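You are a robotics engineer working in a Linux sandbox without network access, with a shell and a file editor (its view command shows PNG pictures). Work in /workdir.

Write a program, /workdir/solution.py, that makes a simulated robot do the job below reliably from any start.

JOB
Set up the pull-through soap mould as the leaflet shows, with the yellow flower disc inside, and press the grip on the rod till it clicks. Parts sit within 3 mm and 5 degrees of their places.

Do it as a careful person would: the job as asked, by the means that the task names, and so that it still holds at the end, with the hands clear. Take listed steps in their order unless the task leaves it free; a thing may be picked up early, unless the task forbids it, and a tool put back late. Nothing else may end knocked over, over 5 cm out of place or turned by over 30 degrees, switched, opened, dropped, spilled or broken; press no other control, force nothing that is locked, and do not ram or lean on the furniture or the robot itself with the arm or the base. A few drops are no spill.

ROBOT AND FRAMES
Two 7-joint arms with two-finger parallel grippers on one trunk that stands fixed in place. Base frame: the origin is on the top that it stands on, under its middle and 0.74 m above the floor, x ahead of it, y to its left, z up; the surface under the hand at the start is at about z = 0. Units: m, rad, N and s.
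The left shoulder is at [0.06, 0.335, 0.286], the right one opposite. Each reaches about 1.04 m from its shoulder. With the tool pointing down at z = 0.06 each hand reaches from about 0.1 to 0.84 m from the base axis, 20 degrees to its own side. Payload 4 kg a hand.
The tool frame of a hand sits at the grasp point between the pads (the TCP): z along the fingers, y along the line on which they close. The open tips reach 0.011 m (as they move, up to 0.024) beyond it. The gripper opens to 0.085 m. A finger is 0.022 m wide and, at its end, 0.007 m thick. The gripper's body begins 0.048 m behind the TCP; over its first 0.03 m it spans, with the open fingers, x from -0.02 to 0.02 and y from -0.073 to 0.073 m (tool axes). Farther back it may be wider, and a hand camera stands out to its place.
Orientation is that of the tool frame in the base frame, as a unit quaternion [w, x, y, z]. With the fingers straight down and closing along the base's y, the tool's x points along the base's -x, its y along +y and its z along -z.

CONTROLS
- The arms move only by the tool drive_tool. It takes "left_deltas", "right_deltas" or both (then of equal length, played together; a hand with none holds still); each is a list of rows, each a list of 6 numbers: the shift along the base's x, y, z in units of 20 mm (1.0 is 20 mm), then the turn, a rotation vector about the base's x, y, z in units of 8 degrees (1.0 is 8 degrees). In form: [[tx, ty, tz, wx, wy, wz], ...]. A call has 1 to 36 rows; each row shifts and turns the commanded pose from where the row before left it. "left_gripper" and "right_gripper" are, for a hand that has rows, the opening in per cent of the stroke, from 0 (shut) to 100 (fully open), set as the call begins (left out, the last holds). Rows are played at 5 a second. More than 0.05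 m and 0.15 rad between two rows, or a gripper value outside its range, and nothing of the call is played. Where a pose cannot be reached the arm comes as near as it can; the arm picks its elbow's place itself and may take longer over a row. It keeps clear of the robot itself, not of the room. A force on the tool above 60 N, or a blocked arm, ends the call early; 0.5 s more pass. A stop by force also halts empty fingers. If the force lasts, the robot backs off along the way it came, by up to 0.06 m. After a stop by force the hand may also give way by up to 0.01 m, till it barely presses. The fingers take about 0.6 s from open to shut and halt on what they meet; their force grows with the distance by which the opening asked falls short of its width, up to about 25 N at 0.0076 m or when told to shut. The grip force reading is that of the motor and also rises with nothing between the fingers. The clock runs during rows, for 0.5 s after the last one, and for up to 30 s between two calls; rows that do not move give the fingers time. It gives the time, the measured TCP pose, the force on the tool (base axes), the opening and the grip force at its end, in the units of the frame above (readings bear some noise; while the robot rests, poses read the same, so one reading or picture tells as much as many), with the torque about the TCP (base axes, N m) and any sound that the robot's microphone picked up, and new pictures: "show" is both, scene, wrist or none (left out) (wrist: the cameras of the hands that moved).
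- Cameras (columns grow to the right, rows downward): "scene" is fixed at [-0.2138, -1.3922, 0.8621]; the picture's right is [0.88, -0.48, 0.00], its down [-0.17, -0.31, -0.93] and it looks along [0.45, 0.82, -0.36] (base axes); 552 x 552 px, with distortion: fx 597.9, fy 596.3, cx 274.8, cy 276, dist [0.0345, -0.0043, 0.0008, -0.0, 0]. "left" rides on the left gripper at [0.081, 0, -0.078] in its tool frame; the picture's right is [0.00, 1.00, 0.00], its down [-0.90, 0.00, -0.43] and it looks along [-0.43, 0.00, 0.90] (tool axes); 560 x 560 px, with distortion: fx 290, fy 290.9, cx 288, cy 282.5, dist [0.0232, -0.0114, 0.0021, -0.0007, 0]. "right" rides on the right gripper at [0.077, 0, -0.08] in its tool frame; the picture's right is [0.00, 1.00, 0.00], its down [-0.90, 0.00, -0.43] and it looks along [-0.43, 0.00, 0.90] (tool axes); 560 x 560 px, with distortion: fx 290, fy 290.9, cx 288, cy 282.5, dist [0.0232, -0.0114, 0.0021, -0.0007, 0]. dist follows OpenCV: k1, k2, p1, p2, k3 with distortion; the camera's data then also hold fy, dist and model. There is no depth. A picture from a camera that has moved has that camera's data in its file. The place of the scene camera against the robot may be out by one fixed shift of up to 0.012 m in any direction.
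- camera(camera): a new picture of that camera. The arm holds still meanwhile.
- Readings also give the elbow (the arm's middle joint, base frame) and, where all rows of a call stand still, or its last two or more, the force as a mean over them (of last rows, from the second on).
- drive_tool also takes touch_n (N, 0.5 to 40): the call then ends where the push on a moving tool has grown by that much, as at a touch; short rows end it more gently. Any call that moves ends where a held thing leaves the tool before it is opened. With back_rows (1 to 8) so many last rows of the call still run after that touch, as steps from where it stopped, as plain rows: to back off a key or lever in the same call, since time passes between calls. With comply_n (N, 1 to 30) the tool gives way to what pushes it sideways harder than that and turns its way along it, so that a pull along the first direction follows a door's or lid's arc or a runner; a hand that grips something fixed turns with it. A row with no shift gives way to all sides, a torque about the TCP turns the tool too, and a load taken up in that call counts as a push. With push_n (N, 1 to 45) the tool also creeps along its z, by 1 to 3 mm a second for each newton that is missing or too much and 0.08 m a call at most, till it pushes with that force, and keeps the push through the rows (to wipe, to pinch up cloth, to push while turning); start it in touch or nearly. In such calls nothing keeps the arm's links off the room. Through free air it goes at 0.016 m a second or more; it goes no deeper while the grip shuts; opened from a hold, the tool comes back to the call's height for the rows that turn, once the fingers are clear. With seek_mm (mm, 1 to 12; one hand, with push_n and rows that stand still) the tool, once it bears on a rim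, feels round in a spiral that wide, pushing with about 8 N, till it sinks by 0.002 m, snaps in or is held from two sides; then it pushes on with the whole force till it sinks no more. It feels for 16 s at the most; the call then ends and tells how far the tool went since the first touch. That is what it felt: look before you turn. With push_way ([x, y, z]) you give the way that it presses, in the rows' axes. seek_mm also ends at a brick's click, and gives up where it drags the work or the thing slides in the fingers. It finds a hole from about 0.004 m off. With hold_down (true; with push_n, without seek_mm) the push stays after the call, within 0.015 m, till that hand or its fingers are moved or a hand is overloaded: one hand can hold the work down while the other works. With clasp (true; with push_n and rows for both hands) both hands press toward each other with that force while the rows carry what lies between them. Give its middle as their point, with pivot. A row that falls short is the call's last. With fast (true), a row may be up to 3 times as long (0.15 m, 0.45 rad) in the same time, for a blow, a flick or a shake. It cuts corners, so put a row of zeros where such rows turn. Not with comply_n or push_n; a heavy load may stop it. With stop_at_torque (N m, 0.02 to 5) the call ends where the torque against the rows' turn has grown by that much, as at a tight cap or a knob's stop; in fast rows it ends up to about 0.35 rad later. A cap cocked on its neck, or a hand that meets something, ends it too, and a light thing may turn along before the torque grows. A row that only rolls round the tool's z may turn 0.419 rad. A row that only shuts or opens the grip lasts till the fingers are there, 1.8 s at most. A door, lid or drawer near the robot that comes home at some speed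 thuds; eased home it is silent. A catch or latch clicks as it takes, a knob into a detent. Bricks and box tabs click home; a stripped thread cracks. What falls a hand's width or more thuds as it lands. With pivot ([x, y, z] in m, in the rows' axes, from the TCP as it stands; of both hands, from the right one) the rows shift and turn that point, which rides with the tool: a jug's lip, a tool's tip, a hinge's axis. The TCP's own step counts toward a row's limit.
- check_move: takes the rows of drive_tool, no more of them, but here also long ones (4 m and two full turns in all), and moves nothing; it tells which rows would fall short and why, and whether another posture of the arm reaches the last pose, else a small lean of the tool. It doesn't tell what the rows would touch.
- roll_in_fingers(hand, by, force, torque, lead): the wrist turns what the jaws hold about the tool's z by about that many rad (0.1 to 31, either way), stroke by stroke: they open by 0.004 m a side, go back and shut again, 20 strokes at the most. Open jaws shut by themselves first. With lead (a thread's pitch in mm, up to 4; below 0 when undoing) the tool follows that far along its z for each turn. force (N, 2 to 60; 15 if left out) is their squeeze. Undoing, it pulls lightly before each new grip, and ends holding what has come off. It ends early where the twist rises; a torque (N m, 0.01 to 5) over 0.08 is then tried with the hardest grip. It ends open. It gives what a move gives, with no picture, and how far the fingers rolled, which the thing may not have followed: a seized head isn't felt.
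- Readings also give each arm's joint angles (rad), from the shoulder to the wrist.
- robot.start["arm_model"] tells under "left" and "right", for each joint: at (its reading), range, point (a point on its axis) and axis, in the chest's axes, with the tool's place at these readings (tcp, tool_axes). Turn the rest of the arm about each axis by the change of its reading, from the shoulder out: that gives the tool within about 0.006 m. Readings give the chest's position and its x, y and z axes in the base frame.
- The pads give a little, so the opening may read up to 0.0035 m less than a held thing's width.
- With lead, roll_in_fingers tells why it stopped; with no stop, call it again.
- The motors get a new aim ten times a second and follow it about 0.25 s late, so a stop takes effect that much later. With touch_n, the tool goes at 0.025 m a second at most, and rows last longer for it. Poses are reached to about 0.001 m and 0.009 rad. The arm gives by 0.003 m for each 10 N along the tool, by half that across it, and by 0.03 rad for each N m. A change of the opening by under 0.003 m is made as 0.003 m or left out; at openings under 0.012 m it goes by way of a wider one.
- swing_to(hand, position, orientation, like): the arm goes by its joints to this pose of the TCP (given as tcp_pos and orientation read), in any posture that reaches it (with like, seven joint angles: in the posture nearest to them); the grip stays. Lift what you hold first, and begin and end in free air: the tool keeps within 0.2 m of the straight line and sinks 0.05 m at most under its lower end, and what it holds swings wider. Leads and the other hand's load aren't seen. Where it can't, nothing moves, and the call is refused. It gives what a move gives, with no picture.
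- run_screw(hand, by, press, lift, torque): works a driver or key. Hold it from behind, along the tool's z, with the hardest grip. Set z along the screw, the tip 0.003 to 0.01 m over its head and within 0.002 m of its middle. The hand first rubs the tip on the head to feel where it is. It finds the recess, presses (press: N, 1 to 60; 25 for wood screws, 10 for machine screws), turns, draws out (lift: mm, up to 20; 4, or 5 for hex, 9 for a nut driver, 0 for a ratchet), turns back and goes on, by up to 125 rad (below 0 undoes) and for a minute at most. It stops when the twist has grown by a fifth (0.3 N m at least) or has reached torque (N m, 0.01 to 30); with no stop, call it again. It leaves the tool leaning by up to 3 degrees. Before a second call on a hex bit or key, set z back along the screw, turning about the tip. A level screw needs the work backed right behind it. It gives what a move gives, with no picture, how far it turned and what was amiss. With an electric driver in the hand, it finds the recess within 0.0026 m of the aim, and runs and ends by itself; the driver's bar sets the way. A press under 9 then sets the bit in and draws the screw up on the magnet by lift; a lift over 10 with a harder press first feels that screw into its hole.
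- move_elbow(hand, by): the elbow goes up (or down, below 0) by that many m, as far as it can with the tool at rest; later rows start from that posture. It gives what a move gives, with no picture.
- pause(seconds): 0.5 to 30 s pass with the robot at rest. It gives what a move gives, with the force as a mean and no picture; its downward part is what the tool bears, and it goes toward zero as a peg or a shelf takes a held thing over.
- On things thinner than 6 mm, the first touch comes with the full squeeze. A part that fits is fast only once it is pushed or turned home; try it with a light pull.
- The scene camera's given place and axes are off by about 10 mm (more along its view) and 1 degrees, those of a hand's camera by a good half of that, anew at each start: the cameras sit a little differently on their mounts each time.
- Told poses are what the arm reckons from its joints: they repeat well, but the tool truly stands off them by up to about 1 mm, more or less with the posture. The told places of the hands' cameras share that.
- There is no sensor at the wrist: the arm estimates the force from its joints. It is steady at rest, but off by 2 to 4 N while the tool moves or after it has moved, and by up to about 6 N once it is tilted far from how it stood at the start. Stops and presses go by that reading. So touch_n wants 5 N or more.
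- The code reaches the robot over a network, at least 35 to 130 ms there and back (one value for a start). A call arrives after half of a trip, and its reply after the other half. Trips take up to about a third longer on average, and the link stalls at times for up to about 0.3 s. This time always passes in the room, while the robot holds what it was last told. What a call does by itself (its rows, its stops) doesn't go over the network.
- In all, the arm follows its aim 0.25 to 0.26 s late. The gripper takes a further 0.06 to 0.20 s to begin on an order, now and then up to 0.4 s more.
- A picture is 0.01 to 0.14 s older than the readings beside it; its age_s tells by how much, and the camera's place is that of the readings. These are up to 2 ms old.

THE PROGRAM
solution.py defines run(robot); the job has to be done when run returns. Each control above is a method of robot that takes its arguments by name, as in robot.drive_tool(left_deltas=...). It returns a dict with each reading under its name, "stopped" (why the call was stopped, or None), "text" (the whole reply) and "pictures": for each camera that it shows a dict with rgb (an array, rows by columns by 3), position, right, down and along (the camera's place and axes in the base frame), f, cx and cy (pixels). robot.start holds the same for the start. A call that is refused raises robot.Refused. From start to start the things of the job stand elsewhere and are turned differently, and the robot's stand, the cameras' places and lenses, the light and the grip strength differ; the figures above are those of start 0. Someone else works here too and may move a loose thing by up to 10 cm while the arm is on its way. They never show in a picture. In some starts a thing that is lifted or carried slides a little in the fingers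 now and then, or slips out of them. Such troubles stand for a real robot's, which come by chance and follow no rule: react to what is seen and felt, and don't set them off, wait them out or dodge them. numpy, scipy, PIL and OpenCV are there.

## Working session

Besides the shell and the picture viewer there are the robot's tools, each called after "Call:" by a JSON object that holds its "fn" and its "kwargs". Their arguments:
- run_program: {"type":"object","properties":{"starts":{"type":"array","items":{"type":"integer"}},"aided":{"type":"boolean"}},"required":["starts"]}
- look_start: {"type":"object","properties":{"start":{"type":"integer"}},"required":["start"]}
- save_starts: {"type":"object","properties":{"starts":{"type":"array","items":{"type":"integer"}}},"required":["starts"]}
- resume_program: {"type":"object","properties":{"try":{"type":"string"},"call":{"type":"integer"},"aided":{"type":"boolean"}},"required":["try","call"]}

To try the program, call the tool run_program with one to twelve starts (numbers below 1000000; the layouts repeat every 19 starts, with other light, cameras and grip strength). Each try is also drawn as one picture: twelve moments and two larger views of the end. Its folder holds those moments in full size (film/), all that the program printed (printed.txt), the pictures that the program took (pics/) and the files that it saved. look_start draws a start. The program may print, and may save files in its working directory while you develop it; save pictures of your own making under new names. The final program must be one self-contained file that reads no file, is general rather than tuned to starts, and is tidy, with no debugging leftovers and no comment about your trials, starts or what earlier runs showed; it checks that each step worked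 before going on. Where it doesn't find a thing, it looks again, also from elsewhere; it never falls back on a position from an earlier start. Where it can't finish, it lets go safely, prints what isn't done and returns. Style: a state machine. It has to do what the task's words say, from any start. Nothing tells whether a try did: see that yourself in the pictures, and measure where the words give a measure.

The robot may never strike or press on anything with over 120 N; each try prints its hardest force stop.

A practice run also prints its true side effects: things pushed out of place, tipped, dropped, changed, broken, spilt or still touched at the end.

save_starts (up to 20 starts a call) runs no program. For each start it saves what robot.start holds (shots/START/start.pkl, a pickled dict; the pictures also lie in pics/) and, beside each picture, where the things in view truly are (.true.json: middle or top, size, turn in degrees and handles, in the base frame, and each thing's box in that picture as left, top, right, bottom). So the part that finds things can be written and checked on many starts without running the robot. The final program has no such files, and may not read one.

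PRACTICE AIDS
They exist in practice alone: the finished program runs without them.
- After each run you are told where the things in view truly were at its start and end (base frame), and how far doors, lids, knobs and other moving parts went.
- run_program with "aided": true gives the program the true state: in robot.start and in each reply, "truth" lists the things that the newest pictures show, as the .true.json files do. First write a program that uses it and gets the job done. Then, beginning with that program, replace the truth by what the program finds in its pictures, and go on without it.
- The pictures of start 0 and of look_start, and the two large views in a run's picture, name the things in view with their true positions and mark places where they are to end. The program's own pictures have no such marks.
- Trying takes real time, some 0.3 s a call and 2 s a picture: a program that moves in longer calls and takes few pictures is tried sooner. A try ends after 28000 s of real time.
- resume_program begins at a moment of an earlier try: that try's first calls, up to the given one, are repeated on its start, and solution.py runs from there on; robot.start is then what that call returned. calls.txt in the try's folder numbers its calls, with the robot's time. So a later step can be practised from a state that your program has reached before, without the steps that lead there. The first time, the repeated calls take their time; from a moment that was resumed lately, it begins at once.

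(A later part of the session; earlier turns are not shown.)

```bash
cd /workdir && cat src/h_job.py
```

```text
# ----------------------------------------------------------------------------
# The parts
# ----------------------------------------------------------------------------

class Part:
    """How a part is held and where it goes; lengths are given in mm and angles in degrees.

    Its seat is a height in the foot's frame, and it is lined up with each of
    the guides on its way there. The fingers can close on each of the holds
    (width, lower end, upper end). For seating they take the first, with their
    lowest corner at the height low, and each of the leans, best first, tilts
    the hand off the part's axis, with the camera below (+) or above (-). It is
    let go so far over its seat as drop says. If it then stands proud, it is
    pressed home: press gives the fingers' opening, and the height at which
    their tips bear on it.
    """

    def __init__(self, seat, guides, holds, low, leans, drop=0, press=None):
        self.seat, self.guides, self.leans = seat * MM, guides, leans
        self.holds, self.low, self.drop = np.array(holds) * MM, low * MM, drop * MM
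        self.press = press and (press[0] * MM, press[1] * MM)

    def grasp(self, lean):
        """The tool's pose in the part's frame."""
        axes = leaning(0, lean)
        return pinch(self.holds[0][0], self.low - BITE * axes[2, 2] + 0.011 * abs(axes[2, 0]), lean)


# The parts in the leaflet's order; "disc" is the yellow flower disc.
PARTS = {
    "cap": Part(26, ("foot",), [(57, 0, 28)], 16, (0, -15, 15, -30, 30), press=(12, 7)),
    "rod": Part(30, ("cap",), [(6, 70, 140), (6, 20, 60), (6, 50, 90), (6, 120, 160)], 100,
                (-58, -65, -72, 58, -80, -90)),
    "disc": Part(34, ("rod",), [(15, 3, 17), (43, 0, 3)], 4.5, (38, 43), drop=22),
    "pipe": Part(34, ("rod", "cap"), [(50, 0, 120), (50, 0, 50), (50, 70, 120)], 80,
                 (-60, 45, 55, -70, -80), press=(41, 120)),
    "collar": Part(142.3, ("rod", "pipe"), [(57, 0, 17)], 2.5, (28, 35, 42), press=(26, 17)),
    "spout": Part(145.3, ("rod", "collar"), [(56, 38, 47), (20, 0, 14)], 31,
                  (0, -15, 15, -30, 30, -45, 45), press=(18, 22)),
    "grip": Part(205, ("rod",), [(22, 12, 21)], 8, (0, -15, 15, -30, 30), press=(0, 25)),
}
TURNS = np.array([pose(axes=about("z", azimuth)) for azimuth in range(0, 360, 15)])
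RING = np.array([heading(azimuth) for azimuth in range(0, 360, 60)])
TIGHT = ("cap", "pipe")     # the push fits that are pushed home while they are still held
BITE = 0.013                # how far behind their tips the pads close on a part
SPARES = (0.024, 0.01)      # how much wider than a part the fingers open on their way to it, at best and at least
LEANS_AT_BENCH = (-55, 42)  # how far the hand can lean with its fingertips at the bench
GAP = 0.012                 # how far a part stands over a guide while both are looked at
SEEN, SURE = 0.27, 0.45     # the share of a thing's edges that has to be found, and that leaves no doubt
FLUSH = 0.0015              # how proud of its seat a part may stand without being pressed
SAG = 0.08                  # by how many rad the heavy foot sags when it is held by one side
PATIENCE = 14               # how many troubles one part may give

Plan = collections.namedtuple("Plan", "hand width opening runs options to_seat", defaults=[False])


def pinch(width, height, lean, bite=BITE):
    """The tool pose, in a part's frame, with which the pads close on its axis at this height."""
    axes = leaning(0, lean)
    return pose(height * UP - axes[:, 2] * (fingertip(width) - bite), axes)


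def lifted(poses, heights):
    """Runs through the poses raised by each of the heights."""
    runs = np.repeat(poses[:, None], len(heights), axis=1)
    runs[..., 2, 3] += heights
    return runs


def backed(tools, by):
    return tools @ pose(-UP * by)


def slides(hand):
    """Poses to which the load may have slid and turned between the pads, the unchanged one first."""
    reach = np.linalg.norm(apply(hand.grasp, hand.load.shape.skin), axis=1).max()
    return [hand.pose @ pose((0.008 * x, 0, 0.008 * z), rotation([0, turn * min(0.01 / reach, 0.2), 0])) @ hand.grasp
            for x, z, turn in itertools.product((0, -1, 1), (0, -1, 1), (0, -1, 1))]


def nudges(body):
    """Poses to which a thing may have been nudged on the bench, the unchanged one first."""
    ways = np.vstack([np.zeros(3), RING, 2 * RING, RING + np.roll(RING, 1, axis=0)])
    return [shifted(body.pose, 0.007 * way) for way in ways]


def leanings(place):
    """Poses of the rod with its head there, upright at first, and then leaning as far as the pipe lets it."""
    return [pose(place, about("z", azimuth) @ about("y", 2 * step))
            for step in range(5) for azimuth in np.linspace(0, 360, max(5 * step, 1), endpoint=False)]


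# ----------------------------------------------------------------------------
# Taking and placing
# ----------------------------------------------------------------------------

class Bench(Cell):
    """Plans and moves for taking things and putting them somewhere; the stack names the parts in the mould."""

    def __init__(self, robot):
        super().__init__(robot)
        self.stack, self.hand, self.name = [], None, None

    @property
    def part(self):
        return PARTS[self.name]

    @property
    def foot(self):
        return self.things["foot"]

    def refit(self, bodies, views, reaches=(5, 3, 2, 2)):
        fit(bodies, views, reaches, self.things.values(), play=1.5 * MM)

    def confirm(self, body):
        if body.support < SEEN:
            raise Missing(body.name, "is not where it was")

    def over_mould(self, body):
        return "foot" in self.things and norm((body.middle - self.foot.place)[:2]) < 0.025

    def inside_board(self, places):
        """How far inside the board's edge each of the places lies."""
        return (self.board.shape.plate[1, :2] - np.abs(apply(inverse(self.board.pose), places)[:, :2])).min(axis=1)

    def neighbours(self, body):
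        """All things but this one as obstacles."""
        return [solid for thing in self.things.values() if thing is not body for solid in solids(thing)]

    def track_rod(self, views):
        """Fit the rod that stands in the cap."""
        rod = self.things["rod"].expect((1.5, 1.5, 1), (1.5, 1.5, 1))
        trials = leanings(self.foot.at(PARTS["rod"].seat))[:None if "pipe" in self.stack + [self.name] else 6]
        fit_among(rod, [rod.pose] + trials, views, self.things.values(), favour=0.04)

    def track_load(self, views):
        """Fit the part in the hand, which may have slid."""
        hand, body = self.hand, self.hand.load
        body.expect((5, 2, 5), (1, 10, 2), hand.pose[:3, :3])
        fit_among(body, slides(hand), views, self.things.values())
        if body.name == "rod":
            fit_ends(body, views, self.things.values())

    def view_mould(self, hand):
        """Look at the mould from two sides, and fit the foot, the rod and the top part; gives the views."""
        def restack():
            for name in self.stack:
                self.things[name].pose = lined_up(self.things[name], foot.at(PARTS[name].seat), foot.axis)

        foot, body = self.foot, self.things[self.stack[-1]]
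        rod = [self.things["rod"]] if "rod" in self.stack[:-1] and body.name != "grip" else []
        shown = [foot, body] + rod
        restack()
        points = np.vstack([apply(thing.pose, thing.shape.skin[::7]) for thing in shown])
        self.make_room(hand)
        views = self.look_around(hand, shown, points, (35, 45) if body.name == "disc" else (50, 65))
        self.refit([foot.expect((3, 3, 1), (0.3, 0.3, 3))], views, (7, 5, 3, 2))
        self.confirm(foot)
        restack()
        if rod:
            self.track_rod(views)
        trials = [shifted(body.pose, foot.axis * proud) for proud in np.arange(0, 0.025, 0.004)]
        if body.name == "pipe":
            trials += leanings(body.at(0.008))[6:]
        fit_among(body.expect((2, 2, 4), (1, 1, 3)), trials, views, self.things.values())
        self.refit(shown, views, (2, 2))
        return views

    def placings(self, hand, grasp):
        """The runs of tool poses that take the part, held like this, down to its seat; and the arm's options."""
        part, guide = self.part, self.things[self.part.guides[0]]
        seated = self.foot.pose @ pose(UP * (part.seat + part.drop)) @ TURNS @ grasp
        rise = guide.at(guide.shape.height + 0.025)[2] - self.foot.at(part.seat + part.drop)[2]
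        runs = np.concatenate([lifted(seated, np.linspace(rise, 0, 4)), backed(seated, 0.07)[:, None]], axis=1)
        obstacles = self.obstacles(hand, [self.things[self.name]], other_arm=False, margin=MM / 2)
        space = Space(hand.kinematics, obstacles, hand_points(min(part.holds[0][0] + 0.014, STROKE), 0.012))
        crossing = np.maximum(hand.outward * seated[:, 1, 2] + 0.5 * np.hypot(*seated[:, :2, 2].T), 0)
        return runs, space.options(runs, 4 * crossing + 0.4 * (1 - hand.outward * seated[:, 1, 0]))

    def reaching(self, hand, body, tools, width, opening, costs):
        """The plan for coming down, with the fingers so far open, to one of these grasps on the body."""
        points = np.vstack([hand_points(opening, 0.012), hand_points(width, 0.012)])
        crowding = np.maximum(0.02 - clearance(self.neighbours(body), tools, points), 0)
        costs = costs + 200 * crowding + 10 * tools[:, 2, 1] ** 2
        rise = 0.07
        if "rod" in self.stack and self.over_mould(body):
            rise = max(rise, self.things["rod"].at(0.21)[2] - body.lowest)
        runs = lifted(tools, (rise, 0.03, 0))
        space = Space(hand.kinematics, self.obstacles(hand, [body], other_arm=False, margin=MM / 2), points)
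        return Plan(hand, width, opening, runs, space.options(runs, costs))

    def gripping(self, hand, body, tools, hold, spare, costs):
        """The plan for those of these grasps that, raised off the bench, still have the hold well between the pads."""
        width, low, high = hold
        opening = min(width + spare, STROKE)
        shut, wide = hand_points(width, 0.012), hand_points(opening, 0.012)
        ground = [room(self.leaflet.pose)[0], fixtures(self.board.pose)[0]]
        tools, first = tools.copy(), tools[:, 2, 3]
        for _ in range(2):
            tools[:, 2, 3] += np.maximum(0.0012 - clearance(ground, tools, np.vstack([shut, wide])), 0)
        line = (body.at(np.arange(low + MM / 2, high, MM)[:, None]) - tools[:, None, :3, 3]) @ tools[:, :3, :3]
        held = ((np.abs(line[..., 0]) < 0.009) & (np.abs(line[..., 1]) < 0.003)
                & (line[..., 2] < fingertip(width) - (0.0003 if body.name == "rod" else 0.0025)))
        good = (held.sum(axis=1) >= min(4, held.shape[1])) & (clearance(solids(body), tools, shut) > -0.002)
        for run in lifted(tools, (0, 0.015, 0.03)).transpose(1, 0, 2, 3):
            good &= clearance(solids(body), run, wide) > MM
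        return self.reaching(hand, body, tools[good], width, opening, (costs + 120 * (tools[:, 2, 3] - first))[good])

    def plans_to_seat(self, hand, spare):
        """Plans for grasps with which the part can go on to its seat."""
        part, body = self.part, self.things[self.name]
        ends = [body.pose] + [body.reversed] * (self.name == "pipe")
        for rank, lean in enumerate(part.leans):
            tools = np.vstack([end @ TURNS @ part.grasp(lean) for end in ends])
            plan = self.gripping(hand, body, tools, part.holds[0], spare, 0.5 * rank)
            onward = plan.options and self.placings(hand, part.grasp(lean))[1][:100]
            if onward:
                costs, _, postures = columns(onward)
                yield plan._replace(to_seat=True, options=[
                    option._replace(cost=option.cost + (costs + effort(postures - option.posture)).min())
                    for option in plan.options])

    def plans_to_turn(self, hand, spare):
        """Plans for any grasps, the better the more upright they let the part be put down."""
        body = self.things[self.name]
        leans = np.arange(-180, 180, 15)
        tilts = np.repeat(np.abs(leans - np.clip(leans, *LEANS_AT_BENCH)), len(TURNS))
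        for hold, (bite, cost) in itertools.product(self.part.holds, ((BITE, 0), (BITE / 3, 2))):
            tools = np.vstack([body.pose @ TURNS @ pinch(hold[0], hold[1:].mean(), lean, bite) for lean in leans])
            downward = tools[:, 2, 2] < -0.5
            yield self.gripping(hand, body, tools[downward], hold, spare, cost + tilts[downward] / 10)

    def plans_by_ends(self, hand, spare):
        """Plans for closing on both ends of the grip, as when it has rolled against something."""
        body = self.things[self.name]
        if self.name == "grip" and abs(body.tilt - 90) < 15:
            length, across = body.shape.height, np.cross(body.axis, UP)
            place = body.middle + UP * (fingertip(length) - BITE / 2)
            tools = np.array([pose(place + across * aside, leaning(bearing(across) + turn, 0))
                              for turn in (0, 180) for aside in np.linspace(-0.006, 0.006, 5)])
            yield self.reaching(hand, body, tools, length, length + spare, 0)

    def approach(self, body, groups):
        """Bring a hand over the body by the best plan with a free way, group by group; gives the plan and the run."""
        for group in groups:
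            plans = sorted((plan for plan in group if plan.options),
                           key=lambda plan: min(option.cost for option in plan.options) + self.chance * RANDOM.random())
            for plan in plans[:4]:
                self.hand = plan.hand
                with contextlib.suppress(Blocked):
                    self.make_room(plan.hand, plan.options)
                    plan.hand.set_fingers(plan.opening)
                    return plan, plan.runs[self.travel(plan.hand, plan.options).index]
        raise Missing(body.name, "cannot be taken by either hand")

    def take(self, body, groups):
        """Close a hand on the body by one of the groups of plans, looking at it all the way down; gives the plan."""
        plan, (start, _, tool) = self.approach(body, groups)
        hand = plan.hand
        rise, hand.way_out = start[2, 3] - tool[2, 3], [hand.pose]
        for height in (0.03, 0.004, 0):
            middle, axis, view = body.middle, body.axis, self.look(hand)
            self.refit([body.expect((5, 5, 0.3), (0.3, 0.3, 3))], [view], (9, 5, 3, 2, 2))
            if body.support < SURE and height > 0.01 and body.name != "rod":
                fit_among(body, nudges(body), [view], self.things.values())
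            self.confirm(body)
            tool = pose(body.middle, swing(axis, body.axis)) @ shifted(tool, -middle)
            if hand.drive(shifted(tool, UP * height), touch_n=12):
                if height:
                    raise Missing(body.name, "could not be reached")
                hand.drive(shifted(hand.pose, UP * MM))
        hand.set_fingers(0)
< truncated lines 275-328 >
...in parts.items() if costs[best] >= 1]

    def plan_to_level(self, hand, way):
        """The plan for those grasps on the wall of the foot's socket with which the hand can go this way."""
        foot, width, opening = self.foot, 0.014, 0.036
        grasps = TURNS @ pose((0, 0.0352, 0.0265 + fingertip(width)), leaning(0, 0))
        grasps = np.vstack([grasps, grasps @ pose(axes=about("z", 180))])
        space = Space(hand.kinematics, self.obstacles(hand, [foot], other_arm=False), hand_points(opening, 0.012))
        costs = {option.index: option.cost for option in reversed(space.options(way @ grasps[:, None]))}
        tools = foot.pose @ grasps[list(costs)]
        return self.reaching(hand, foot, tools, width, opening, 100 * tools[:, 2, 3] + list(costs.values()))

    def put_down(self):
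        """Set the load on a free spot: a long thing lying, any other as near upright as the hand can turn it."""
        hand, body = self.hand, self.hand.load
        rest = 90 if body.shape.height > 0.1 else 0
        points = hand_points(min(hand.opening + 0.015, STROKE), 0.012)
        tools, costs = [], []
        for (rank, spot), azimuth, lean in itertools.product(
                enumerate(self.free_spots(hand)), range(0, 360, 30), np.linspace(*LEANS_AT_BENCH, 13)):
            tool = pose(axes=leaning(azimuth, lean))
            skin = apply(tool @ hand.grasp, body.shape.skin)
            fall = max(skin[:, 2].min() - apply(tool, points)[:, 2].min() + 0.003, MM)
            tools.append(shifted(tool, spot + UP * fall - [*skin[:, :2].mean(axis=0), skin[:, 2].min()]))
            costs.append(abs(angle((tool @ hand.grasp)[:3, 2], UP) - rest) / 6 + 200 * fall + 0.7 * rank)
        runs = lifted(np.array(tools), (0.07, 0.03, 0))
        self.make_room(hand)
        space = Space(hand.kinematics, self.obstacles(hand, margin=0.01), points)
        start, _, end = runs[self.travel(hand, space.options(runs, np.array(costs))).index]
        hand.way_out = [start]
        hand.drive(end, touch_n=8)
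        self.let_go(start)
        self.forget(body.name)


# ----------------------------------------------------------------------------
# The job
# ----------------------------------------------------------------------------

class Job(Bench):
    """A state machine: each state is a method that gives the next one.

    Checked tells whether the top part of the stack was seen in its place, attempts counts the trips to the mould
    with one grasp, and doubt the troubles since the stack last grew to a new height.
    """

    def __init__(self, robot):
        super().__init__(robot)
        self.checked, self.attempts, self.presses, self.misses, self.height = True, 0, 0, 0, 0
        self.levellings, self.swept = 0, []

    def run(self):
        state = self.orient
        while state:
            try:
                state = state()
            except Trouble as trouble:
                print(f"{state.__name__} ({self.name}): {trouble}")
                if isinstance(trouble, Missing):
                    self.miss(trouble.name)
                self.doubt += 1
                state = self.recover if self.doubt <= PATIENCE and self.board and self.leaflet else self.give_up

    @property
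    def due(self):
        return next((name for name in PARTS if name not in self.stack), None)

    @property
    def askew(self):
        """Whether the foot leans; each levelling allows it a little more."""
        return self.foot.tilt > 1 + self.levellings / 2

    @property
    def unlatched(self):
        """Whether the grip is on the rod without having clicked."""
        return "grip" in self.stack and not any(hand.clicks for hand in self.hands)

    def stack_up(self):
        self.stack.append(self.due)
        self.checked, self.presses, self.misses = False, 0, 0

    def miss(self, name):
        """Have a thing looked for: first in the mould, if that is where it was."""
        if name == "foot" or name in self.stack:
            self.checked = False
        if name == self.due and self.over_mould(self.things[name]):
            self.stack_up()
        elif name not in self.stack:
            self.forget(name)

    def loose(self):
        """The names of the things that lie about."""
        held = [hand.load.name for hand in self.hands if hand.load]
        return [name for name in THINGS if name not in self.stack + held]

    def orient(self):
        """Find the board, the leaflet and the things."""
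        if not self.find_sheets():
            raise Trouble("the kit is nowhere to be seen")
        self.calibrate(self.survey())
        return self.choose

    def choose(self):
        """Decide on the next step."""
        for name in ("foot", self.due):
            if name and name not in self.things:
                self.forget(name)
        if self.lost:
            return self.search
        if self.stack and not self.checked:
            return self.inspect
        self.name = self.due
        if self.due is None:
            return self.finish
        load = self.hand and self.hand.load
        if self.askew and not self.stack:
            return self.set_aside if load else self.level_foot
        if load:
            return self.carry if load.name == self.due else self.set_aside
        return self.fetch

    def search(self):
        """Look for the first of the lost things."""
        name = self.lost[0]
        views = self.look_for(name)
        self.lost.remove(name)
        if name not in self.things:
            raise Trouble(f"the {name} is nowhere to be seen")
        self.review(views, [other for other in self.loose() if other != name])
        return self.choose

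    def level_foot(self):
        """Lift the foot, and set it where it stands level."""
        foot, (way, blocking) = self.foot, self.levelling_way()
        if blocking:
            self.name = blocking[0]
            return self.clear_way
        hand = self.take(foot, [[self.plan_to_level(hand, way) for hand in self.hands]]).hand
        against_sag = unit(UP - SAG * heading(bearing(foot.place - hand.pose[:3, 3])))
        for place in (np.r_[foot.place[:2], way[0, 2, 3]], way[-2, :3, 3]):
            hand.drive(hand.bringing(lined_up(foot, place, against_sag)), pace=0.005)
        hand.drive(hand.bringing(way[-1]), pace=0.003)
        self.let_go(backed(hand.pose, 0.07))
        views = self.look_around(hand, [foot], apply(foot.pose, foot.shape.skin[::7]), (30, 45))
        self.refit([foot.expect((8, 8, 2), (2, 2, 8))], views, (12, 8, 5, 3, 2, 2))
        self.confirm(foot)
        self.levellings += 1
        if self.askew:
            raise Trouble("the foot does not stand level")
        return self.choose

    def clear_way(self):
        """Take up a part that is in the foot's way."""
        self.take(self.things[self.name],
                  ([plan for hand in self.hands for plan in self.plans_to_turn(hand, spare)] for spare in SPARES))
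        self.hand.withdraw()
        return self.set_aside

    def fetch(self):
        """Take the next part and lift it, in order to seat it if it lies so that it can be."""
        body = self.things[self.name]
        planners = (self.plans_to_seat, self.plans_to_turn, self.plans_by_ends)
        plan = self.take(body, ([plan for hand in self.hands for plan in planner(hand, spare)]
                                for spare in SPARES for planner in planners))
        hand, self.attempts = self.hand, 0
        if self.name == "pipe" and inverse(hand.grasp)[2, 3] < body.shape.height / 2:
            hand.grasp = inverse(hand.pose) @ body.reversed
        hand.withdraw()
        return self.carry if plan.to_seat else self.set_aside

    def set_aside(self):
        """Put the load down, to be taken anew."""
        self.put_down()
        self.doubt += 1
        return self.recover if self.doubt <= PATIENCE else self.give_up

    def carry(self):
        """Bring the part over the mould, unless this grasp will not do."""
        hand = self.hand
        runs, options = self.placings(hand, inverse(hand.grasp))
        self.attempts += 1
        if not options or self.attempts > 4:
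            return self.set_aside
        self.make_room(hand, options)
        run = runs[self.travel(hand, options).index]
        postures = [hand.posture[None]]
        for tool in run:
            postures.append(hand.kinematics.follow(postures[-1], tool[None])[0])
        hand.way_out, self.swept = [hand.pose], hand.bulk(np.vstack(postures[2:]))
        return self.aim

    def aim(self):
        """Line the part up with one guide after the other, as the other hand sees them."""
        hand, body, axis = self.hand, self.hand.load, self.foot.axis
        for guide in (self.things[name] for name in self.part.guides):
            top = guide.shape.height
            if guide.name != self.part.guides[0]:
                hand.lower(guide, [top + GAP], axis)
            points = np.vstack([apply(thing.pose, RING * min(thing.shape.radius, 0.02) + UP * height)
                                for thing, height in ((body, 0), (body, 0.015), (guide, top), (guide, top - 0.015))])
            views = self.look_around(self.other(hand), [body, guide], points, (55, 70), self.swept)
            self.track_load(views + [self.look(hand)])
            if body.support < SEEN:
                raise Trouble(f"the {body.name} cannot be made out in the hand")
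            if guide.name == "rod":
                self.track_rod(views)
            else:
                self.refit([guide.expect((3, 3, 1), (0.3, 0.3, 3))], views, (7, 5, 3))
            self.refit([body, guide], views, (2, 2))
            self.confirm(guide)
            if guide.name != "rod":
                guide.pose = lined_up(guide, guide.at(top) - top * axis, axis)
            hand.grasp = inverse(hand.pose) @ body.pose
            if body.tilt > 90:
                raise Trouble(f"the {body.name} is upside down in the hand")
            hand.lower(guide, top + np.array([0.01, 0.007, 0.004, 0.001]), guide.axis if self.name == "disc" else axis)
        return self.seat

    def seat(self):
        """Take the part down to its seat with a light push, a tight one then with a firm push, and let go."""
        hand, part, foot = self.hand, self.part, self.foot
        body, guide = hand.load, self.things[part.guides[-1]]
        top, end = guide.shape.height, part.seat + part.drop - foot.axis @ (guide.place - foot.place)
        for each in self.hands:
            each.clicks = 0
        hand.lower(guide, np.arange(top - 0.004, end + 0.02, -0.04) if part.drop else [], guide.axis)
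        goal = shifted(hand.pose, guide.at(end - (0.004 if part.press else 0.001)) - body.place)
        touched = hand.drive(goal, pace=0.004, touch_n=12 if part.press else 8)
        proud = foot.axis @ (body.place - guide.at(end))
        if touched and proud > (top - end - 0.0025 if part.press else 0.002):
            raise Trouble(f"the {body.name} caught on the {guide.name}")
        if self.name in TIGHT:
            hand.push(hand.pose[2, 3] - proud, FIRM)
            proud = foot.axis @ (body.place - guide.at(end))
        self.stack_up()
        body.pose = lined_up(body, guide.at(end) + foot.axis * (max(proud, 0) - part.drop), foot.axis)
        self.let_go(backed(hand.pose, 0.07))
        return self.press if self.unlatched else self.inspect

    def press(self):
        """Press the top part home with the fingertips, harder each time."""
        hand, body, foot = self.hand, self.things[self.name], self.foot
        opening, height = self.part.press
        proud = max(foot.axis @ (body.place - foot.place) - self.part.seat, 0)
        home = pose(body.at(height) + foot.axis * (fingertip(opening) - proud), foot.pose[:3, :3] @ leaning(0, 0))
        runs = lifted(home @ TURNS, (0.09, 0.045, proud + 0.003))
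        self.make_room(hand)
        hand.set_fingers(opening)
        obstacles = self.obstacles(hand, [foot] + [self.things[name] for name in self.stack])
        space = Space(hand.kinematics, obstacles, hand.points(pitch=0.012))
        run = runs[self.travel(hand, space.options(runs)).index]
        hand.way_out = [hand.pose]
        for above in (0.006, 0):
            if hand.drive(shifted(run[-1], UP * above), touch_n=10):
                hand.drive(shifted(hand.pose, UP * 0.004))
                break
        hand.push(home[2, 3], HARDEST if self.unlatched else FIRM + 10 * self.presses)
        self.presses += 1
        hand.withdraw()
        hand.set_fingers(STROKE)
        return self.inspect

    def inspect(self):
        """Check where the top part sits; if it is twice seen to be wrong, it has to be put in anew."""
        self.name = self.stack[-1]
        body, holding = self.things[self.name], self.hand.load is not None
        views = self.view_mould(self.other(self.hand) if holding else self.hand)
        offset = apply(inverse(self.foot.pose), body.place) - UP * self.part.seat
        tilt, seen = angle(body.axis, self.foot.axis), body.support > SEEN
        proud = offset[2] > FLUSH or tilt > 2 or self.unlatched
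        if seen and proud and self.part.press and self.presses < 3 and not holding:
            return self.press
        if not seen or norm(offset) > 0.003 or tilt > 5:
            self.misses += 1
            if self.misses > 1:
                self.stack.pop()
                self.misses, self.checked = 0, seen
                if not seen:
                    self.forget(self.name)
            raise Trouble(f"the {self.name} " + ("does not sit in its place" if seen else "does not show in the mould"))
        if len(self.stack) > self.height:
            self.height, self.doubt = len(self.stack), 0
        self.checked, self.misses = True, 0
        self.review(views, self.loose())
        return self.choose

    def recover(self):
        """Get both hands out of the way, and go on from what is known."""
        hand = self.hand or self.hands[0]
        self.rise(self.other(hand))
        self.rise(hand)
        self.make_room(hand)
        for hand in self.hands:
            if not hand.load:
                hand.set_fingers(STROKE)
        return self.choose

    def finish(self):
        self.make_room(self.hand)
        self.park(self.hand)
        print("Not done: the grip has not clicked." if self.unlatched else "The mould is set up.")

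    def give_up(self):
        """Put down what is held, clear the hands away, and tell what is not done."""
        if self.hand and self.hand.load:
            with contextlib.suppress(Trouble):
                self.hand.withdraw()
                self.put_down()
        for hand in self.hands if self.board and self.leaflet else ():
            with contextlib.suppress(Trouble):
                self.park(hand)
        done = self.stack if self.checked else self.stack[:-1]
        print("Not done: the " + ", ".join(name for name in PARTS if name not in done) + ".")


def run(robot):
    Job(robot).run()
```

```bash
cd /workdir && sed -n 272,332p src/h_job.py
```

```text
                    raise Missing(body.name, "could not be reached")
                hand.drive(shifted(hand.pose, UP * MM))
        hand.set_fingers(0)
        if abs(hand.opening - plan.width) > 0.004:
            hand.set_fingers(plan.opening)
            raise Missing(body.name, "did not come between the fingers")
        hand.load, hand.grasp, hand.width = body, inverse(hand.pose) @ body.pose, plan.width
        hand.way_out = [shifted(hand.pose, UP * rise)]
        return plan

    def let_go(self, way_out):
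        hand = self.hand
        hand.load, hand.way_out = None, [way_out]
        hand.set_fingers(hand.opening + 0.015)
        hand.withdraw()
        hand.set_fingers(STROKE)

    def free_spots(self, hand):
        """Places on the board or the bench that lie well away from the board's edge and from all things."""
        spots = np.mgrid[0.22:0.4:0.02, -0.3:0.52:0.02, 0:1].reshape(3, -1).T
        inside = self.inside_board(spots)
        spots[inside > 0, 2] = BOARD_TOP
        things = fixtures(self.board.pose)[1:] + standing_things(self.leaflet.pose) + self.neighbours(hand.load)
        around = np.min([solid.distance(spots + UP * up) for solid in things for up in (0.01, 0.1)], axis=0)
        afar = np.abs(spots[:, 1] - 0.1 - 0.1 * hand.outward)
        merit = np.minimum(np.minimum(around, 2 * np.abs(inside)), 0.11) - 0.05 * afar
        chosen = []
        for spot in spots[np.argsort(-merit + 0.01 * self.chance * RANDOM.random(len(spots)))]:
            if len(chosen) < 4 and all(norm(spot - other) > 0.06 for other in chosen):
                chosen.append(spot)
        return chosen

    def levelling_way(self):
        """Poses that take the foot well onto the board, and the names of the parts that are in their way.

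        Held by one side, the foot may sag till it drags, so it is lifted only a little, and over nothing.
        """
        foot = self.foot
        flat = lined_up(foot, np.r_[foot.place[:2], BOARD_TOP], UP)
        shifts = np.mgrid[-0.14:0.14:0.004, -0.14:0.14:0.004, 0:1].reshape(3, -1).T
        shifts = shifts[self.inside_board(foot.place + shifts) > 0.035 + 0.002 * self.levellings]
        if not len(shifts):
            raise Trouble("the foot is too far from the board")
        lines = np.array([[shifted(flat, share * shift) for share in np.linspace(0, 1, 5)] for shift in shifts])

        def crowding(obstacles):
            rooms = np.array([clearance(obstacles, step, foot.shape.skin) for step in lines.transpose(1, 0, 2, 3)])
            blocked = (rooms[-1] < 0.004) | (rooms.min(axis=0) < np.minimum(rooms[0] - MM, 0.004))
            return blocked + 2 * np.maximum(0.02 - rooms[-1], 0)

        parts = {name: crowding(solids(body)) for name, body in self.things.items() if name in PARTS}
        others = [solid for name in ("star", "wheel") if name in self.things for solid in solids(self.things[name])]
        best = np.argmin(np.linalg.norm(shifts, axis=1) + crowding(fixtures(self.board.pose)[1:] + others)
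                         + 3 * np.maximum(0.04 - self.inside_board(foot.place + shifts), 0)
                         + np.minimum(list(parts.values()), 0.05 + 0.02 * self.doubt).sum(axis=0))
        way = np.vstack([shifted(line, 0.015 * UP)[None] for line in lines[best]] + [lines[best, -1:]])
        return way, [name for name, costs in parts.items() if costs[best] >= 1]

    def plan_to_level(self, hand, way):
        """The plan for those grasps on the wall of the foot's socket with which the hand can go this way."""
        foot, width, opening = self.foot, 0.014, 0.036
```

```bash
cd /workdir && cat src/f_hand.py src/g_cell.py
```

```text
# ----------------------------------------------------------------------------
# One arm
# ----------------------------------------------------------------------------

TOUCHED, LET_GO = "as much as was asked", "left the tool"
GIVE = 0.0002       # how far the arm gives sideways, in m for each N
FIRM, HARDEST = 20, 45      # presses, in N


class Trouble(Exception):
    """A step did not go as planned."""


class Refusal(Trouble):
    """The robot refused a call, and nothing moved."""


class Blocked(Trouble):
    """No free way was found for an arm."""


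class Missing(Trouble):
    """A thing is not where it was thought to be."""

    def __init__(self, name, why):
        super().__init__(f"the {name} {why}")
        self.name = name


def lined_up(body, place, axis):
    """The body's pose at this place and along this axis, turned as little as can be."""
    return pose(place, swing(body.axis, axis) @ body.pose[:3, :3])


class Hand:
    """An arm with its gripper, its camera and its load; readings is shared by both arms."""

    def __init__(self, robot, readings, side):
        self.robot, self.readings, self.side = robot, readings, side
        self.outward = 1 if side == "left" else -1
        self.kinematics = Kinematics(robot.start, side)
        self.lens = Lens()
        self.load, self.grasp, self.width, self.way_out = None, None, 0, []
        self.clicks = 0

    def reading(self, name):
        return np.array(self.readings[f"{self.side}_{name}"], float)

    @property
    def pose(self):
        return pose(self.reading("tcp_pos"), Rotation.from_quat(np.roll(self.reading("orientation"), -1)).as_matrix())

    @property
    def posture(self):
        return self.reading("joint angles")

    @property
    def opening(self):
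        return float(self.reading("opening"))

    def boxes(self):
        """The hand as blocks in the base frame."""
        tool = self.pose
        return [Block(tool @ frame, half) for frame, half in hand_boxes(self.opening)]

    def limbs(self):
        """The arm as blocks in the base frame."""
        tool, points, _ = (a[0] for a in self.kinematics.forward(self.posture[None]))
        joints = [self.kinematics.shoulder * [1, 1, 0], points[1], points[3], points[5], apply(tool, -0.145 * UP)]
        return [Block(pose((a + b) / 2, swing(UP, unit(b - a))), (0.048, 0.048, norm(b - a) / 2 + end))
                for a, b, end in zip(joints, joints[1:], (0, 0.05, 0.05, 0))]

    def bulk(self, postures):
        """The arm and its hand in these postures as obstacles."""
        tools, centres, radii = self.kinematics.links(postures)
        return [Balls(centres.reshape(-1, 3), np.tile(radii, len(postures)))] + [
            Block.between((-0.055, -0.075, -0.17), (0.1, 0.075, 0.025), tool) for tool in tools]

    def points(self, opening=None, pitch=0.02):
        """Points on the hand and its load in the tool frame."""
        points = hand_points(self.opening if opening is None else opening, pitch)
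        return np.vstack([points, apply(self.grasp, self.load.shape.skin)]) if self.load else points

    def bringing(self, where):
        """The tool pose that puts the load there."""
        return where @ inverse(self.grasp)

    def call(self, control, **arguments):
        """Use a control; gives why it was stopped, unless that or a lost load is a Trouble.

        Fingers that have lost their load may have shut on the standing rod, so they are opened again at once.
        """
        try:
            reply = getattr(self.robot, control)(**arguments)
        except self.robot.Refused as refusal:
            raise Refusal(f"{control} was refused: {refusal}") from None
        self.readings.update(reply)
        self.clicks += any(sound in str(reply.get("heard")) for sound in ("click", "snap"))
        stopped = reply["stopped"] or ""
        if self.load:
            self.load.pose = self.pose @ self.grasp
            if self.opening < min(self.width - 0.0035, 0.008) or LET_GO in stopped:
                body, self.load = self.load, None
                self.set_fingers(self.width + 0.004)
                raise Missing(body.name, "slipped out of the fingers")
        if stopped and LET_GO not in stopped and TOUCHED not in stopped:
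            raise Trouble(f"the {self.side} arm {stopped}")
        return stopped

    def picture(self):
        self.call("camera", camera=self.side)
        return self.readings["pictures"][self.side]

    def rows(self, rows, **options):
        return self.call("drive_tool", **{f"{self.side}_deltas": np.asarray(rows, float).tolist()}, **options)

    def drive(self, goal, pace=0.01, **options):
        """Go straight to the goal by so many m a row; tells whether a touch ended the move."""
        for _ in range(3):
            tool = self.pose
            shift, turn = goal[:3, 3] - tool[:3, 3], rotation_vector(goal[:3, :3] @ tool[:3, :3].T)
            count = min(int(max(norm(shift) / pace, norm(turn) / 0.06)) + 1, 36)
            stopped = self.rows([np.r_[shift / 0.02, np.degrees(turn) / 8] / count] * count, **options)
            if LET_GO not in stopped:
                break
        return TOUCHED in stopped

    def lower(self, guide, heights, axis):
        """Take the load down through these heights on the guide's axis, putting its lower end right at each."""
        for step, height in enumerate(heights):
            goal = self.bringing(lined_up(self.load, guide.at(height), axis))
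            if self.drive(shifted(self.pose, guide.at(height) - self.load.place) if step else goal, touch_n=10):
                raise Trouble(f"the {self.load.name} caught on its way down")

    def set_fingers(self, opening):
        self.rows(np.zeros((2, 6)), **{f"{self.side}_gripper": float(np.clip(100 * opening / STROKE, 0, 100))})

    def push(self, level, least):
        """Press down step by step: till a click, or till the hand rests at this level with at least so many N.

        Under load the arm bows sideways. Each step makes up for that, and the load is taken off the way it came.
        """
        start, idle, clicks = self.pose[:3, 3], self.reading("force"), self.clicks
        place, aim, force = start, start, np.zeros(3)
        while self.clicks == clicks and force[2] < HARDEST and place[2] > level - 0.005 and aim[2] > level - 0.025:
            step = np.r_[(start - place + GIVE * force)[:2], -0.0015]
            self.rows([np.r_[step / 0.02, 0, 0, 0]])
            sunk = place[2] - self.pose[2, 3]
            place, aim, force = self.pose[:3, 3], aim + step, self.reading("force") - idle
            if force[2] > least and sunk < 0.0006 and place[2] < level + 0.0015:
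                break
        self.drive(shifted(self.pose, place - aim))

    def withdraw(self):
        """Go back out of the work the way that was noted on entering it."""
        while self.way_out:
            self.drive(self.way_out.pop())

    def swing(self, q, splits=4):
        """Go to this posture by the joints, in halves if the robot will not do it at once."""
        tool = self.kinematics.forward(q[None])[0][0]
        orientation = np.roll(Rotation.from_matrix(tool[:3, :3]).as_quat(), 1)
        try:
            for _ in range(2):
                if not self.call("swing_to", hand=self.side, position=tool[:3, 3].tolist(),
                                 orientation=orientation.tolist(), like=q.tolist()):
                    return
        except Refusal:
            if not splits:
                raise
            self.swing((self.posture + q) / 2, splits - 1)
            self.swing(q, splits - 1)

    def swing_along(self, path):
        """Go through the postures, in pieces short enough for the tool to run nearly straight."""
        for start, goal in zip(path, path[1:]):
            places = self.kinematics.forward(np.linspace(start, goal, 9))[0][:, :3, 3]
            bow = np.linalg.norm(places - np.linspace(places[0], places[-1], 9), axis=1).max()
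            for q in np.linspace(start, goal, int(np.sqrt(bow / 0.045)) + 2)[1:]:
                self.swing(q)


# ----------------------------------------------------------------------------
# The workplace
# ----------------------------------------------------------------------------

# Viewpoints of the left hand over the board, mirrored for the right: azimuth, slant, distance, and aim from its middle.
SURVEY = ((180, 22, 0.41, 0.02, 0.17), (270, 26, 0.38, 0, 0.2), (0, 22, 0.37, -0.08, 0.13), (60, 45, 0.4, -0.04, 0.03))
PARKING = {"left": ((0.27, 0.51, 0.28), (0.13, 0.59, 0.28)), "right": ((0.27, -0.31, 0.28), (0.2, -0.52, 0.32))}
THINGS = ("foot", "cap", "spout", "disc", "star", "wheel", "pipe", "collar", "grip", "rod")


def eye_at(target, distance, azimuth, slant):
    return target + distance * about("z", azimuth) @ about("y", slant) @ UP


def camera_on(target, distance, azimuth, slant, roll=0):
    """The tool pose whose camera looks at the target from this azimuth, so many degrees off the vertical."""
    axes = leaning(azimuth, slant - angle(CAMERA_VIEW, UP)) @ rotation(CAMERA_VIEW * np.radians(roll))
    return pose(eye_at(target, distance, azimuth, slant) - axes @ CAMERA_PLACE, axes)


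def resting(body):
    """Expect the body to stand level on the bench or the board, if it seems to."""
    seen = body.pose
    for level in (0, BOARD_TOP):
        if body.tilt < 1.5 and abs(body.place[2] - level) < 0.004 and body.name != "foot":
            body.pose = pose([*body.place[:2], level], swing(body.axis, UP) @ seen[:3, :3])
            body.expect((30, 30, 0.15), (0.2, 0.2, 30)).pose = seen
            return body
    return body.expect((30, 30, 30), (30, 30, 30))


class Cell:
    """The two arms, and what is known of the things around them."""

    def __init__(self, robot):
        readings = dict(robot.start)
        self.robot = robot
        self.hands = [Hand(robot, readings, side) for side in SIDES]
        self.things, self.lost, self.last_seen = {}, list(THINGS), {}
        self.board = self.leaflet = None
        self.doubt = 0

    @property
    def chance(self):
        """How much chance goes into choices, so that a new attempt differs from the last."""
        return min(self.doubt, 4)

    def other(self, hand):
        return self.hands[hand is self.hands[0]]

    def screens(self, hands):
        return [block for hand in hands for block in hand.boxes() + hand.limbs()] + (
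            standing_things(self.leaflet.pose) if self.leaflet else [])

    def view(self, hand, picture):
        eye = np.array(picture["position"])
        return View(picture, hand.lens, [block for block in self.screens(self.hands) if block.distance(eye) > 0.025])

    def look(self, hand):
        return self.view(hand, hand.picture())

    def obstacles(self, hand, without=(), other_arm=True, margin=0.003):
        found = room(self.leaflet.pose) + standing_things(self.leaflet.pose) + fixtures(self.board.pose)
        if self.lost:
            found.append(Block.between((0.1, -0.4, 0), (0.7, 0.7, np.clip(hand.pose[2, 3] - 0.06, 0, 0.14))))
        for body in self.things.values():
            if body is not hand.load and body not in without:
                found += solids(body, margin * (3 if body.name == "rod" else 1))
        other = self.other(hand)
        found.append(pedestal(other.kinematics))
        return found + (other.bulk(other.posture[None]) if other_arm else [])

    def space(self, hand):
        return Space(hand.kinematics, self.obstacles(hand), hand.points())

    def travel(self, hand, options):
        """Take the hand to the start of the best run that a path leads to, and give the option taken."""
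        refused, weight = [], 1 if hand.load else 0.4
        for _ in range(4 if options else 0):
            ranked = [option._replace(cost=option.cost + weight * effort(option.posture - hand.posture)
                                      + sum(4 * np.exp(-5 * effort(option.posture - q)) for q in refused)
                                      + (len(refused) + self.chance) * RANDOM.random()) for option in options]
            way = self.space(hand).path(hand.posture, sorted(ranked, key=lambda option: option.cost))
            if way is None:
                break
            try:
                hand.swing_along(way[1])
                return way[0]
            except Refusal:
                refused.append(way[0].posture)
        raise Blocked(f"there is no free way for the {hand.side} arm")

    def standings(self, hand, poses, penalty=0.0, avoid=()):
        """The arm's options for standing at one of these poses in free air."""
        space, poses = Space(hand.kinematics, self.obstacles(hand) + list(avoid), hand.points()), np.array(poses)
        return space.options(poses[:, None], penalty + np.where(space.hand_room(poses) < 0.018, 10, 0))

    def rise(self, hand):
        """Take the hand straight up from among the things, as far as there is room."""
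        hand.withdraw()
        space, q, goal = self.space(hand), hand.posture[None], hand.pose
        least = np.minimum(space.rooms(q) - MM, 0.015)
        while goal[2, 3] < 0.2:
            q, reached = hand.kinematics.follow(q, shifted(goal, 0.02 * UP)[None])
            if not reached[0] or hand.kinematics.slack(q)[0] < 0.08 or (space.rooms(q) < least).any():
                break
            goal = shifted(goal, 0.02 * UP)
        hand.drive(goal, pace=0.02)

    def park(self, hand, coming=()):
        """Take the hand and its elbow to their own side, clear of the work and of the other arm's coming postures."""
        def aside(q):
            elbow = hand.kinematics.forward(q[None])[1][0, 3]
            return hand.outward * (elbow - hand.kinematics.shoulder)[1] > -0.04

        def crowding(q):
            if not coming:
                return 0
            return max(0.01 - Space(other.kinematics, hand.bulk(q[None]), points).rooms(np.array(coming)).min(), 0)

        other, places = self.other(hand), PARKING[hand.side]
        points = other.points()
        hand.withdraw()
        there = any(norm(hand.pose[:3, 3] - place) < 0.06 for place in places)
        if there and aside(hand.posture) and not crowding(hand.posture):
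            return
        stands = list(itertools.product(range(len(places)), range(0, 360, 30), (0, 0.04)))
        poses = [pose(places[rank] + UP * up, leaning(azimuth, 0)) for rank, azimuth, up in stands]
        options = self.standings(hand, poses, np.array([2.0 * rank for rank, _, _ in stands]))
        self.travel(hand, [option._replace(cost=option.cost + 600 * crowding(option.posture))
                           for option in options if aside(option.posture)])

    def make_room(self, hand, options=()):
        """Park the other hand, clear of the best of this one's options; park this one first if it is in the way."""
        coming = [option.posture for option in sorted(options, key=lambda option: option.cost)[:3]]
        try:
            self.park(self.other(hand), coming)
        except Trouble:
            self.park(hand)
            self.park(self.other(hand), coming)

    def look_from(self, hand, target, azimuth, slant, distance):
        """A view of the target from about there."""
        changes = list(itertools.product((0, -15, 15, -30, 30), (0, 0.03, 0.06)))
        poses = [camera_on(target, distance + more, azimuth + turn, slant) for turn, more in changes]
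        self.travel(hand, self.standings(hand, poses, np.array([abs(turn) / 20 + 30 * more for turn, more in changes])))
        return self.look(hand)

    def look_around(self, hand, bodies, points, slants, avoid=()):
        """Two clear views of these points on the bodies, from sides at about a right angle."""
        target = (points.min(axis=0) + points.max(axis=0)) / 2
        nearest = max(0.2, 2.3 * np.linalg.norm(points - target, axis=1).max())
        screens = self.screens([self.other(hand)])
        others = [body for body in self.things.values() if body not in bodies]
        stands = list(itertools.product((nearest, nearest + 0.05), range(0, 360, 15), slants))
        penalties = [8 * hidden(eye_at(target, *stand), points, screens, others).mean() + 8 * stand[0]
                     + 2 * max(-heading(stand[1])[1] * hand.outward, 0) for stand in stands]
        rolls = (0, -60, 60, 180)
        poses = [camera_on(target, *stand, roll) for stand in stands for roll in rolls]
        options = self.standings(hand, poses, np.repeat(penalties, len(rolls)), avoid)[:600]
        if not options:
            raise Trouble(f"the {hand.side} hand has no place to look from")
        costs, indices, postures = columns(options)
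        azimuths = np.radians([stands[index // len(rolls)][1] for index in indices])
        cosines = np.abs(np.cos(azimuths[:, None] - azimuths))
        alike = np.where(cosines < 0.9, 6 * cosines ** 2, np.inf)
        extra, views = (costs + alike + 0.4 * effort(postures[:, None] - postures)).min(axis=1), []
        for _ in range(2):
            ranked = [option._replace(cost=cost) for option, cost in zip(options, costs + extra) if np.isfinite(cost)]
            extra = alike[np.argmax(indices == self.travel(hand, ranked).index)]
            views.append(self.look(hand))
        return views

    def find_sheets(self):
        """Draw the hands back from the shelf, and find the board and the leaflet; turn the hands till they show."""
        views = [self.view(hand, self.robot.start["pictures"][hand.side]) for hand in self.hands]
        for hand, view in zip(self.hands, views):
            view.balance()
            hand.drive(shifted(hand.pose, [-0.05, 0, 0]), pace=0.02)
        for turn in (40, 40, -120, 0):
            self.board, self.leaflet = (find_sheet(name, views) for name in ("board", "leaflet"))
            if self.board and self.leaflet:
                return True
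            for hand in self.hands:
                hand.drive(hand.pose @ pose(axes=about("z", turn)))
                views.append(self.look(hand))
        return False

    def survey(self):
        """Views of the whole board from both hands."""
        views = []
        self.park(self.hands[1])
        for hand in self.hands:
            for azimuth, slant, distance, x, y in SURVEY:
                with contextlib.suppress(Trouble):
                    views.append(self.look_from(hand, self.board.place + [x, y * hand.outward, 0],
                                                azimuth * hand.outward, slant, distance))
            self.park(hand)
        return views

    def calibrate(self, views):
        """Find the things in the views, and with their help how the cameras sit on the hands."""
        lenses = [hand.lens for hand in self.hands]
        marks = [next((body.expect((15, 15, 3), (3, 3, 10)) for body in sketches(name, views, levels=(BOARD_TOP,))
                       if body.tilt < 1), None) for name in ("foot", "cap", "star", "wheel")]
        fit([body for body in marks if body], views, (15, 12, 8, 5, 4, 3), lenses=lenses, play=MM)
        for name in THINGS:
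            body = find(name, views, list(self.things.values()), standing_things(self.leaflet.pose))
            if body:
                self.things[name] = resting(body)
                self.lost.remove(name)
        fit(list(self.things.values()), views, (5, 4, 3, 2, 2), lenses=lenses, play=MM / 2)
        boards = [board for board in (self.board, find_sheet("board", views)) if board]
        for board in boards:
            fit([board], views, (25, 12, 8, 5, 3), self.things.values(), play=MM)
        self.board = max(boards, key=lambda board: board.evidence)

    def review(self, views, names):
        """Forget those of the named things that the views should show, but do not."""
        for name in [name for name in names if name in self.things]:
            body = copy.copy(self.things[name])
            fit([body.expect((2, 2, 1), (1, 1, 1))], views, (5, 3, 2), self.things.values())
            if body.seen > 60 and body.support < 0.2:
                self.forget(name)

    def forget(self, name):
        """Put a thing on the list of those to be looked for."""
        if name in self.things:
            self.last_seen[name] = self.things.pop(name).middle
        if name not in self.lost:
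            self.lost.append(name)

    def look_for(self, name):
        """Look where a thing was last seen, and then over the bench part by part; gives the views."""
        near = [self.last_seen[name][:2]] if name in self.last_seen else []
        views = []
        for aim in near + [(0.42, 0.45), (0.4, -0.25), (0.25, 0.25), (0.22, -0.05), (0.42, 0.1)]:
            hand = min(self.hands, key=lambda hand: (hand.load is not None, (0.1 - aim[1]) * hand.outward))
            self.make_room(hand)
            for azimuth in np.array([180, 270 * hand.outward, 0]) + 35 * self.doubt:
                with contextlib.suppress(Trouble):
                    views.append(self.look_from(hand, np.array([*aim, 0]), azimuth, 22, 0.33))
            body = views and find(name, views[-6:], list(self.things.values()), standing_things(self.leaflet.pose))
            if body:
                self.things[name] = body
                break
        return views
```

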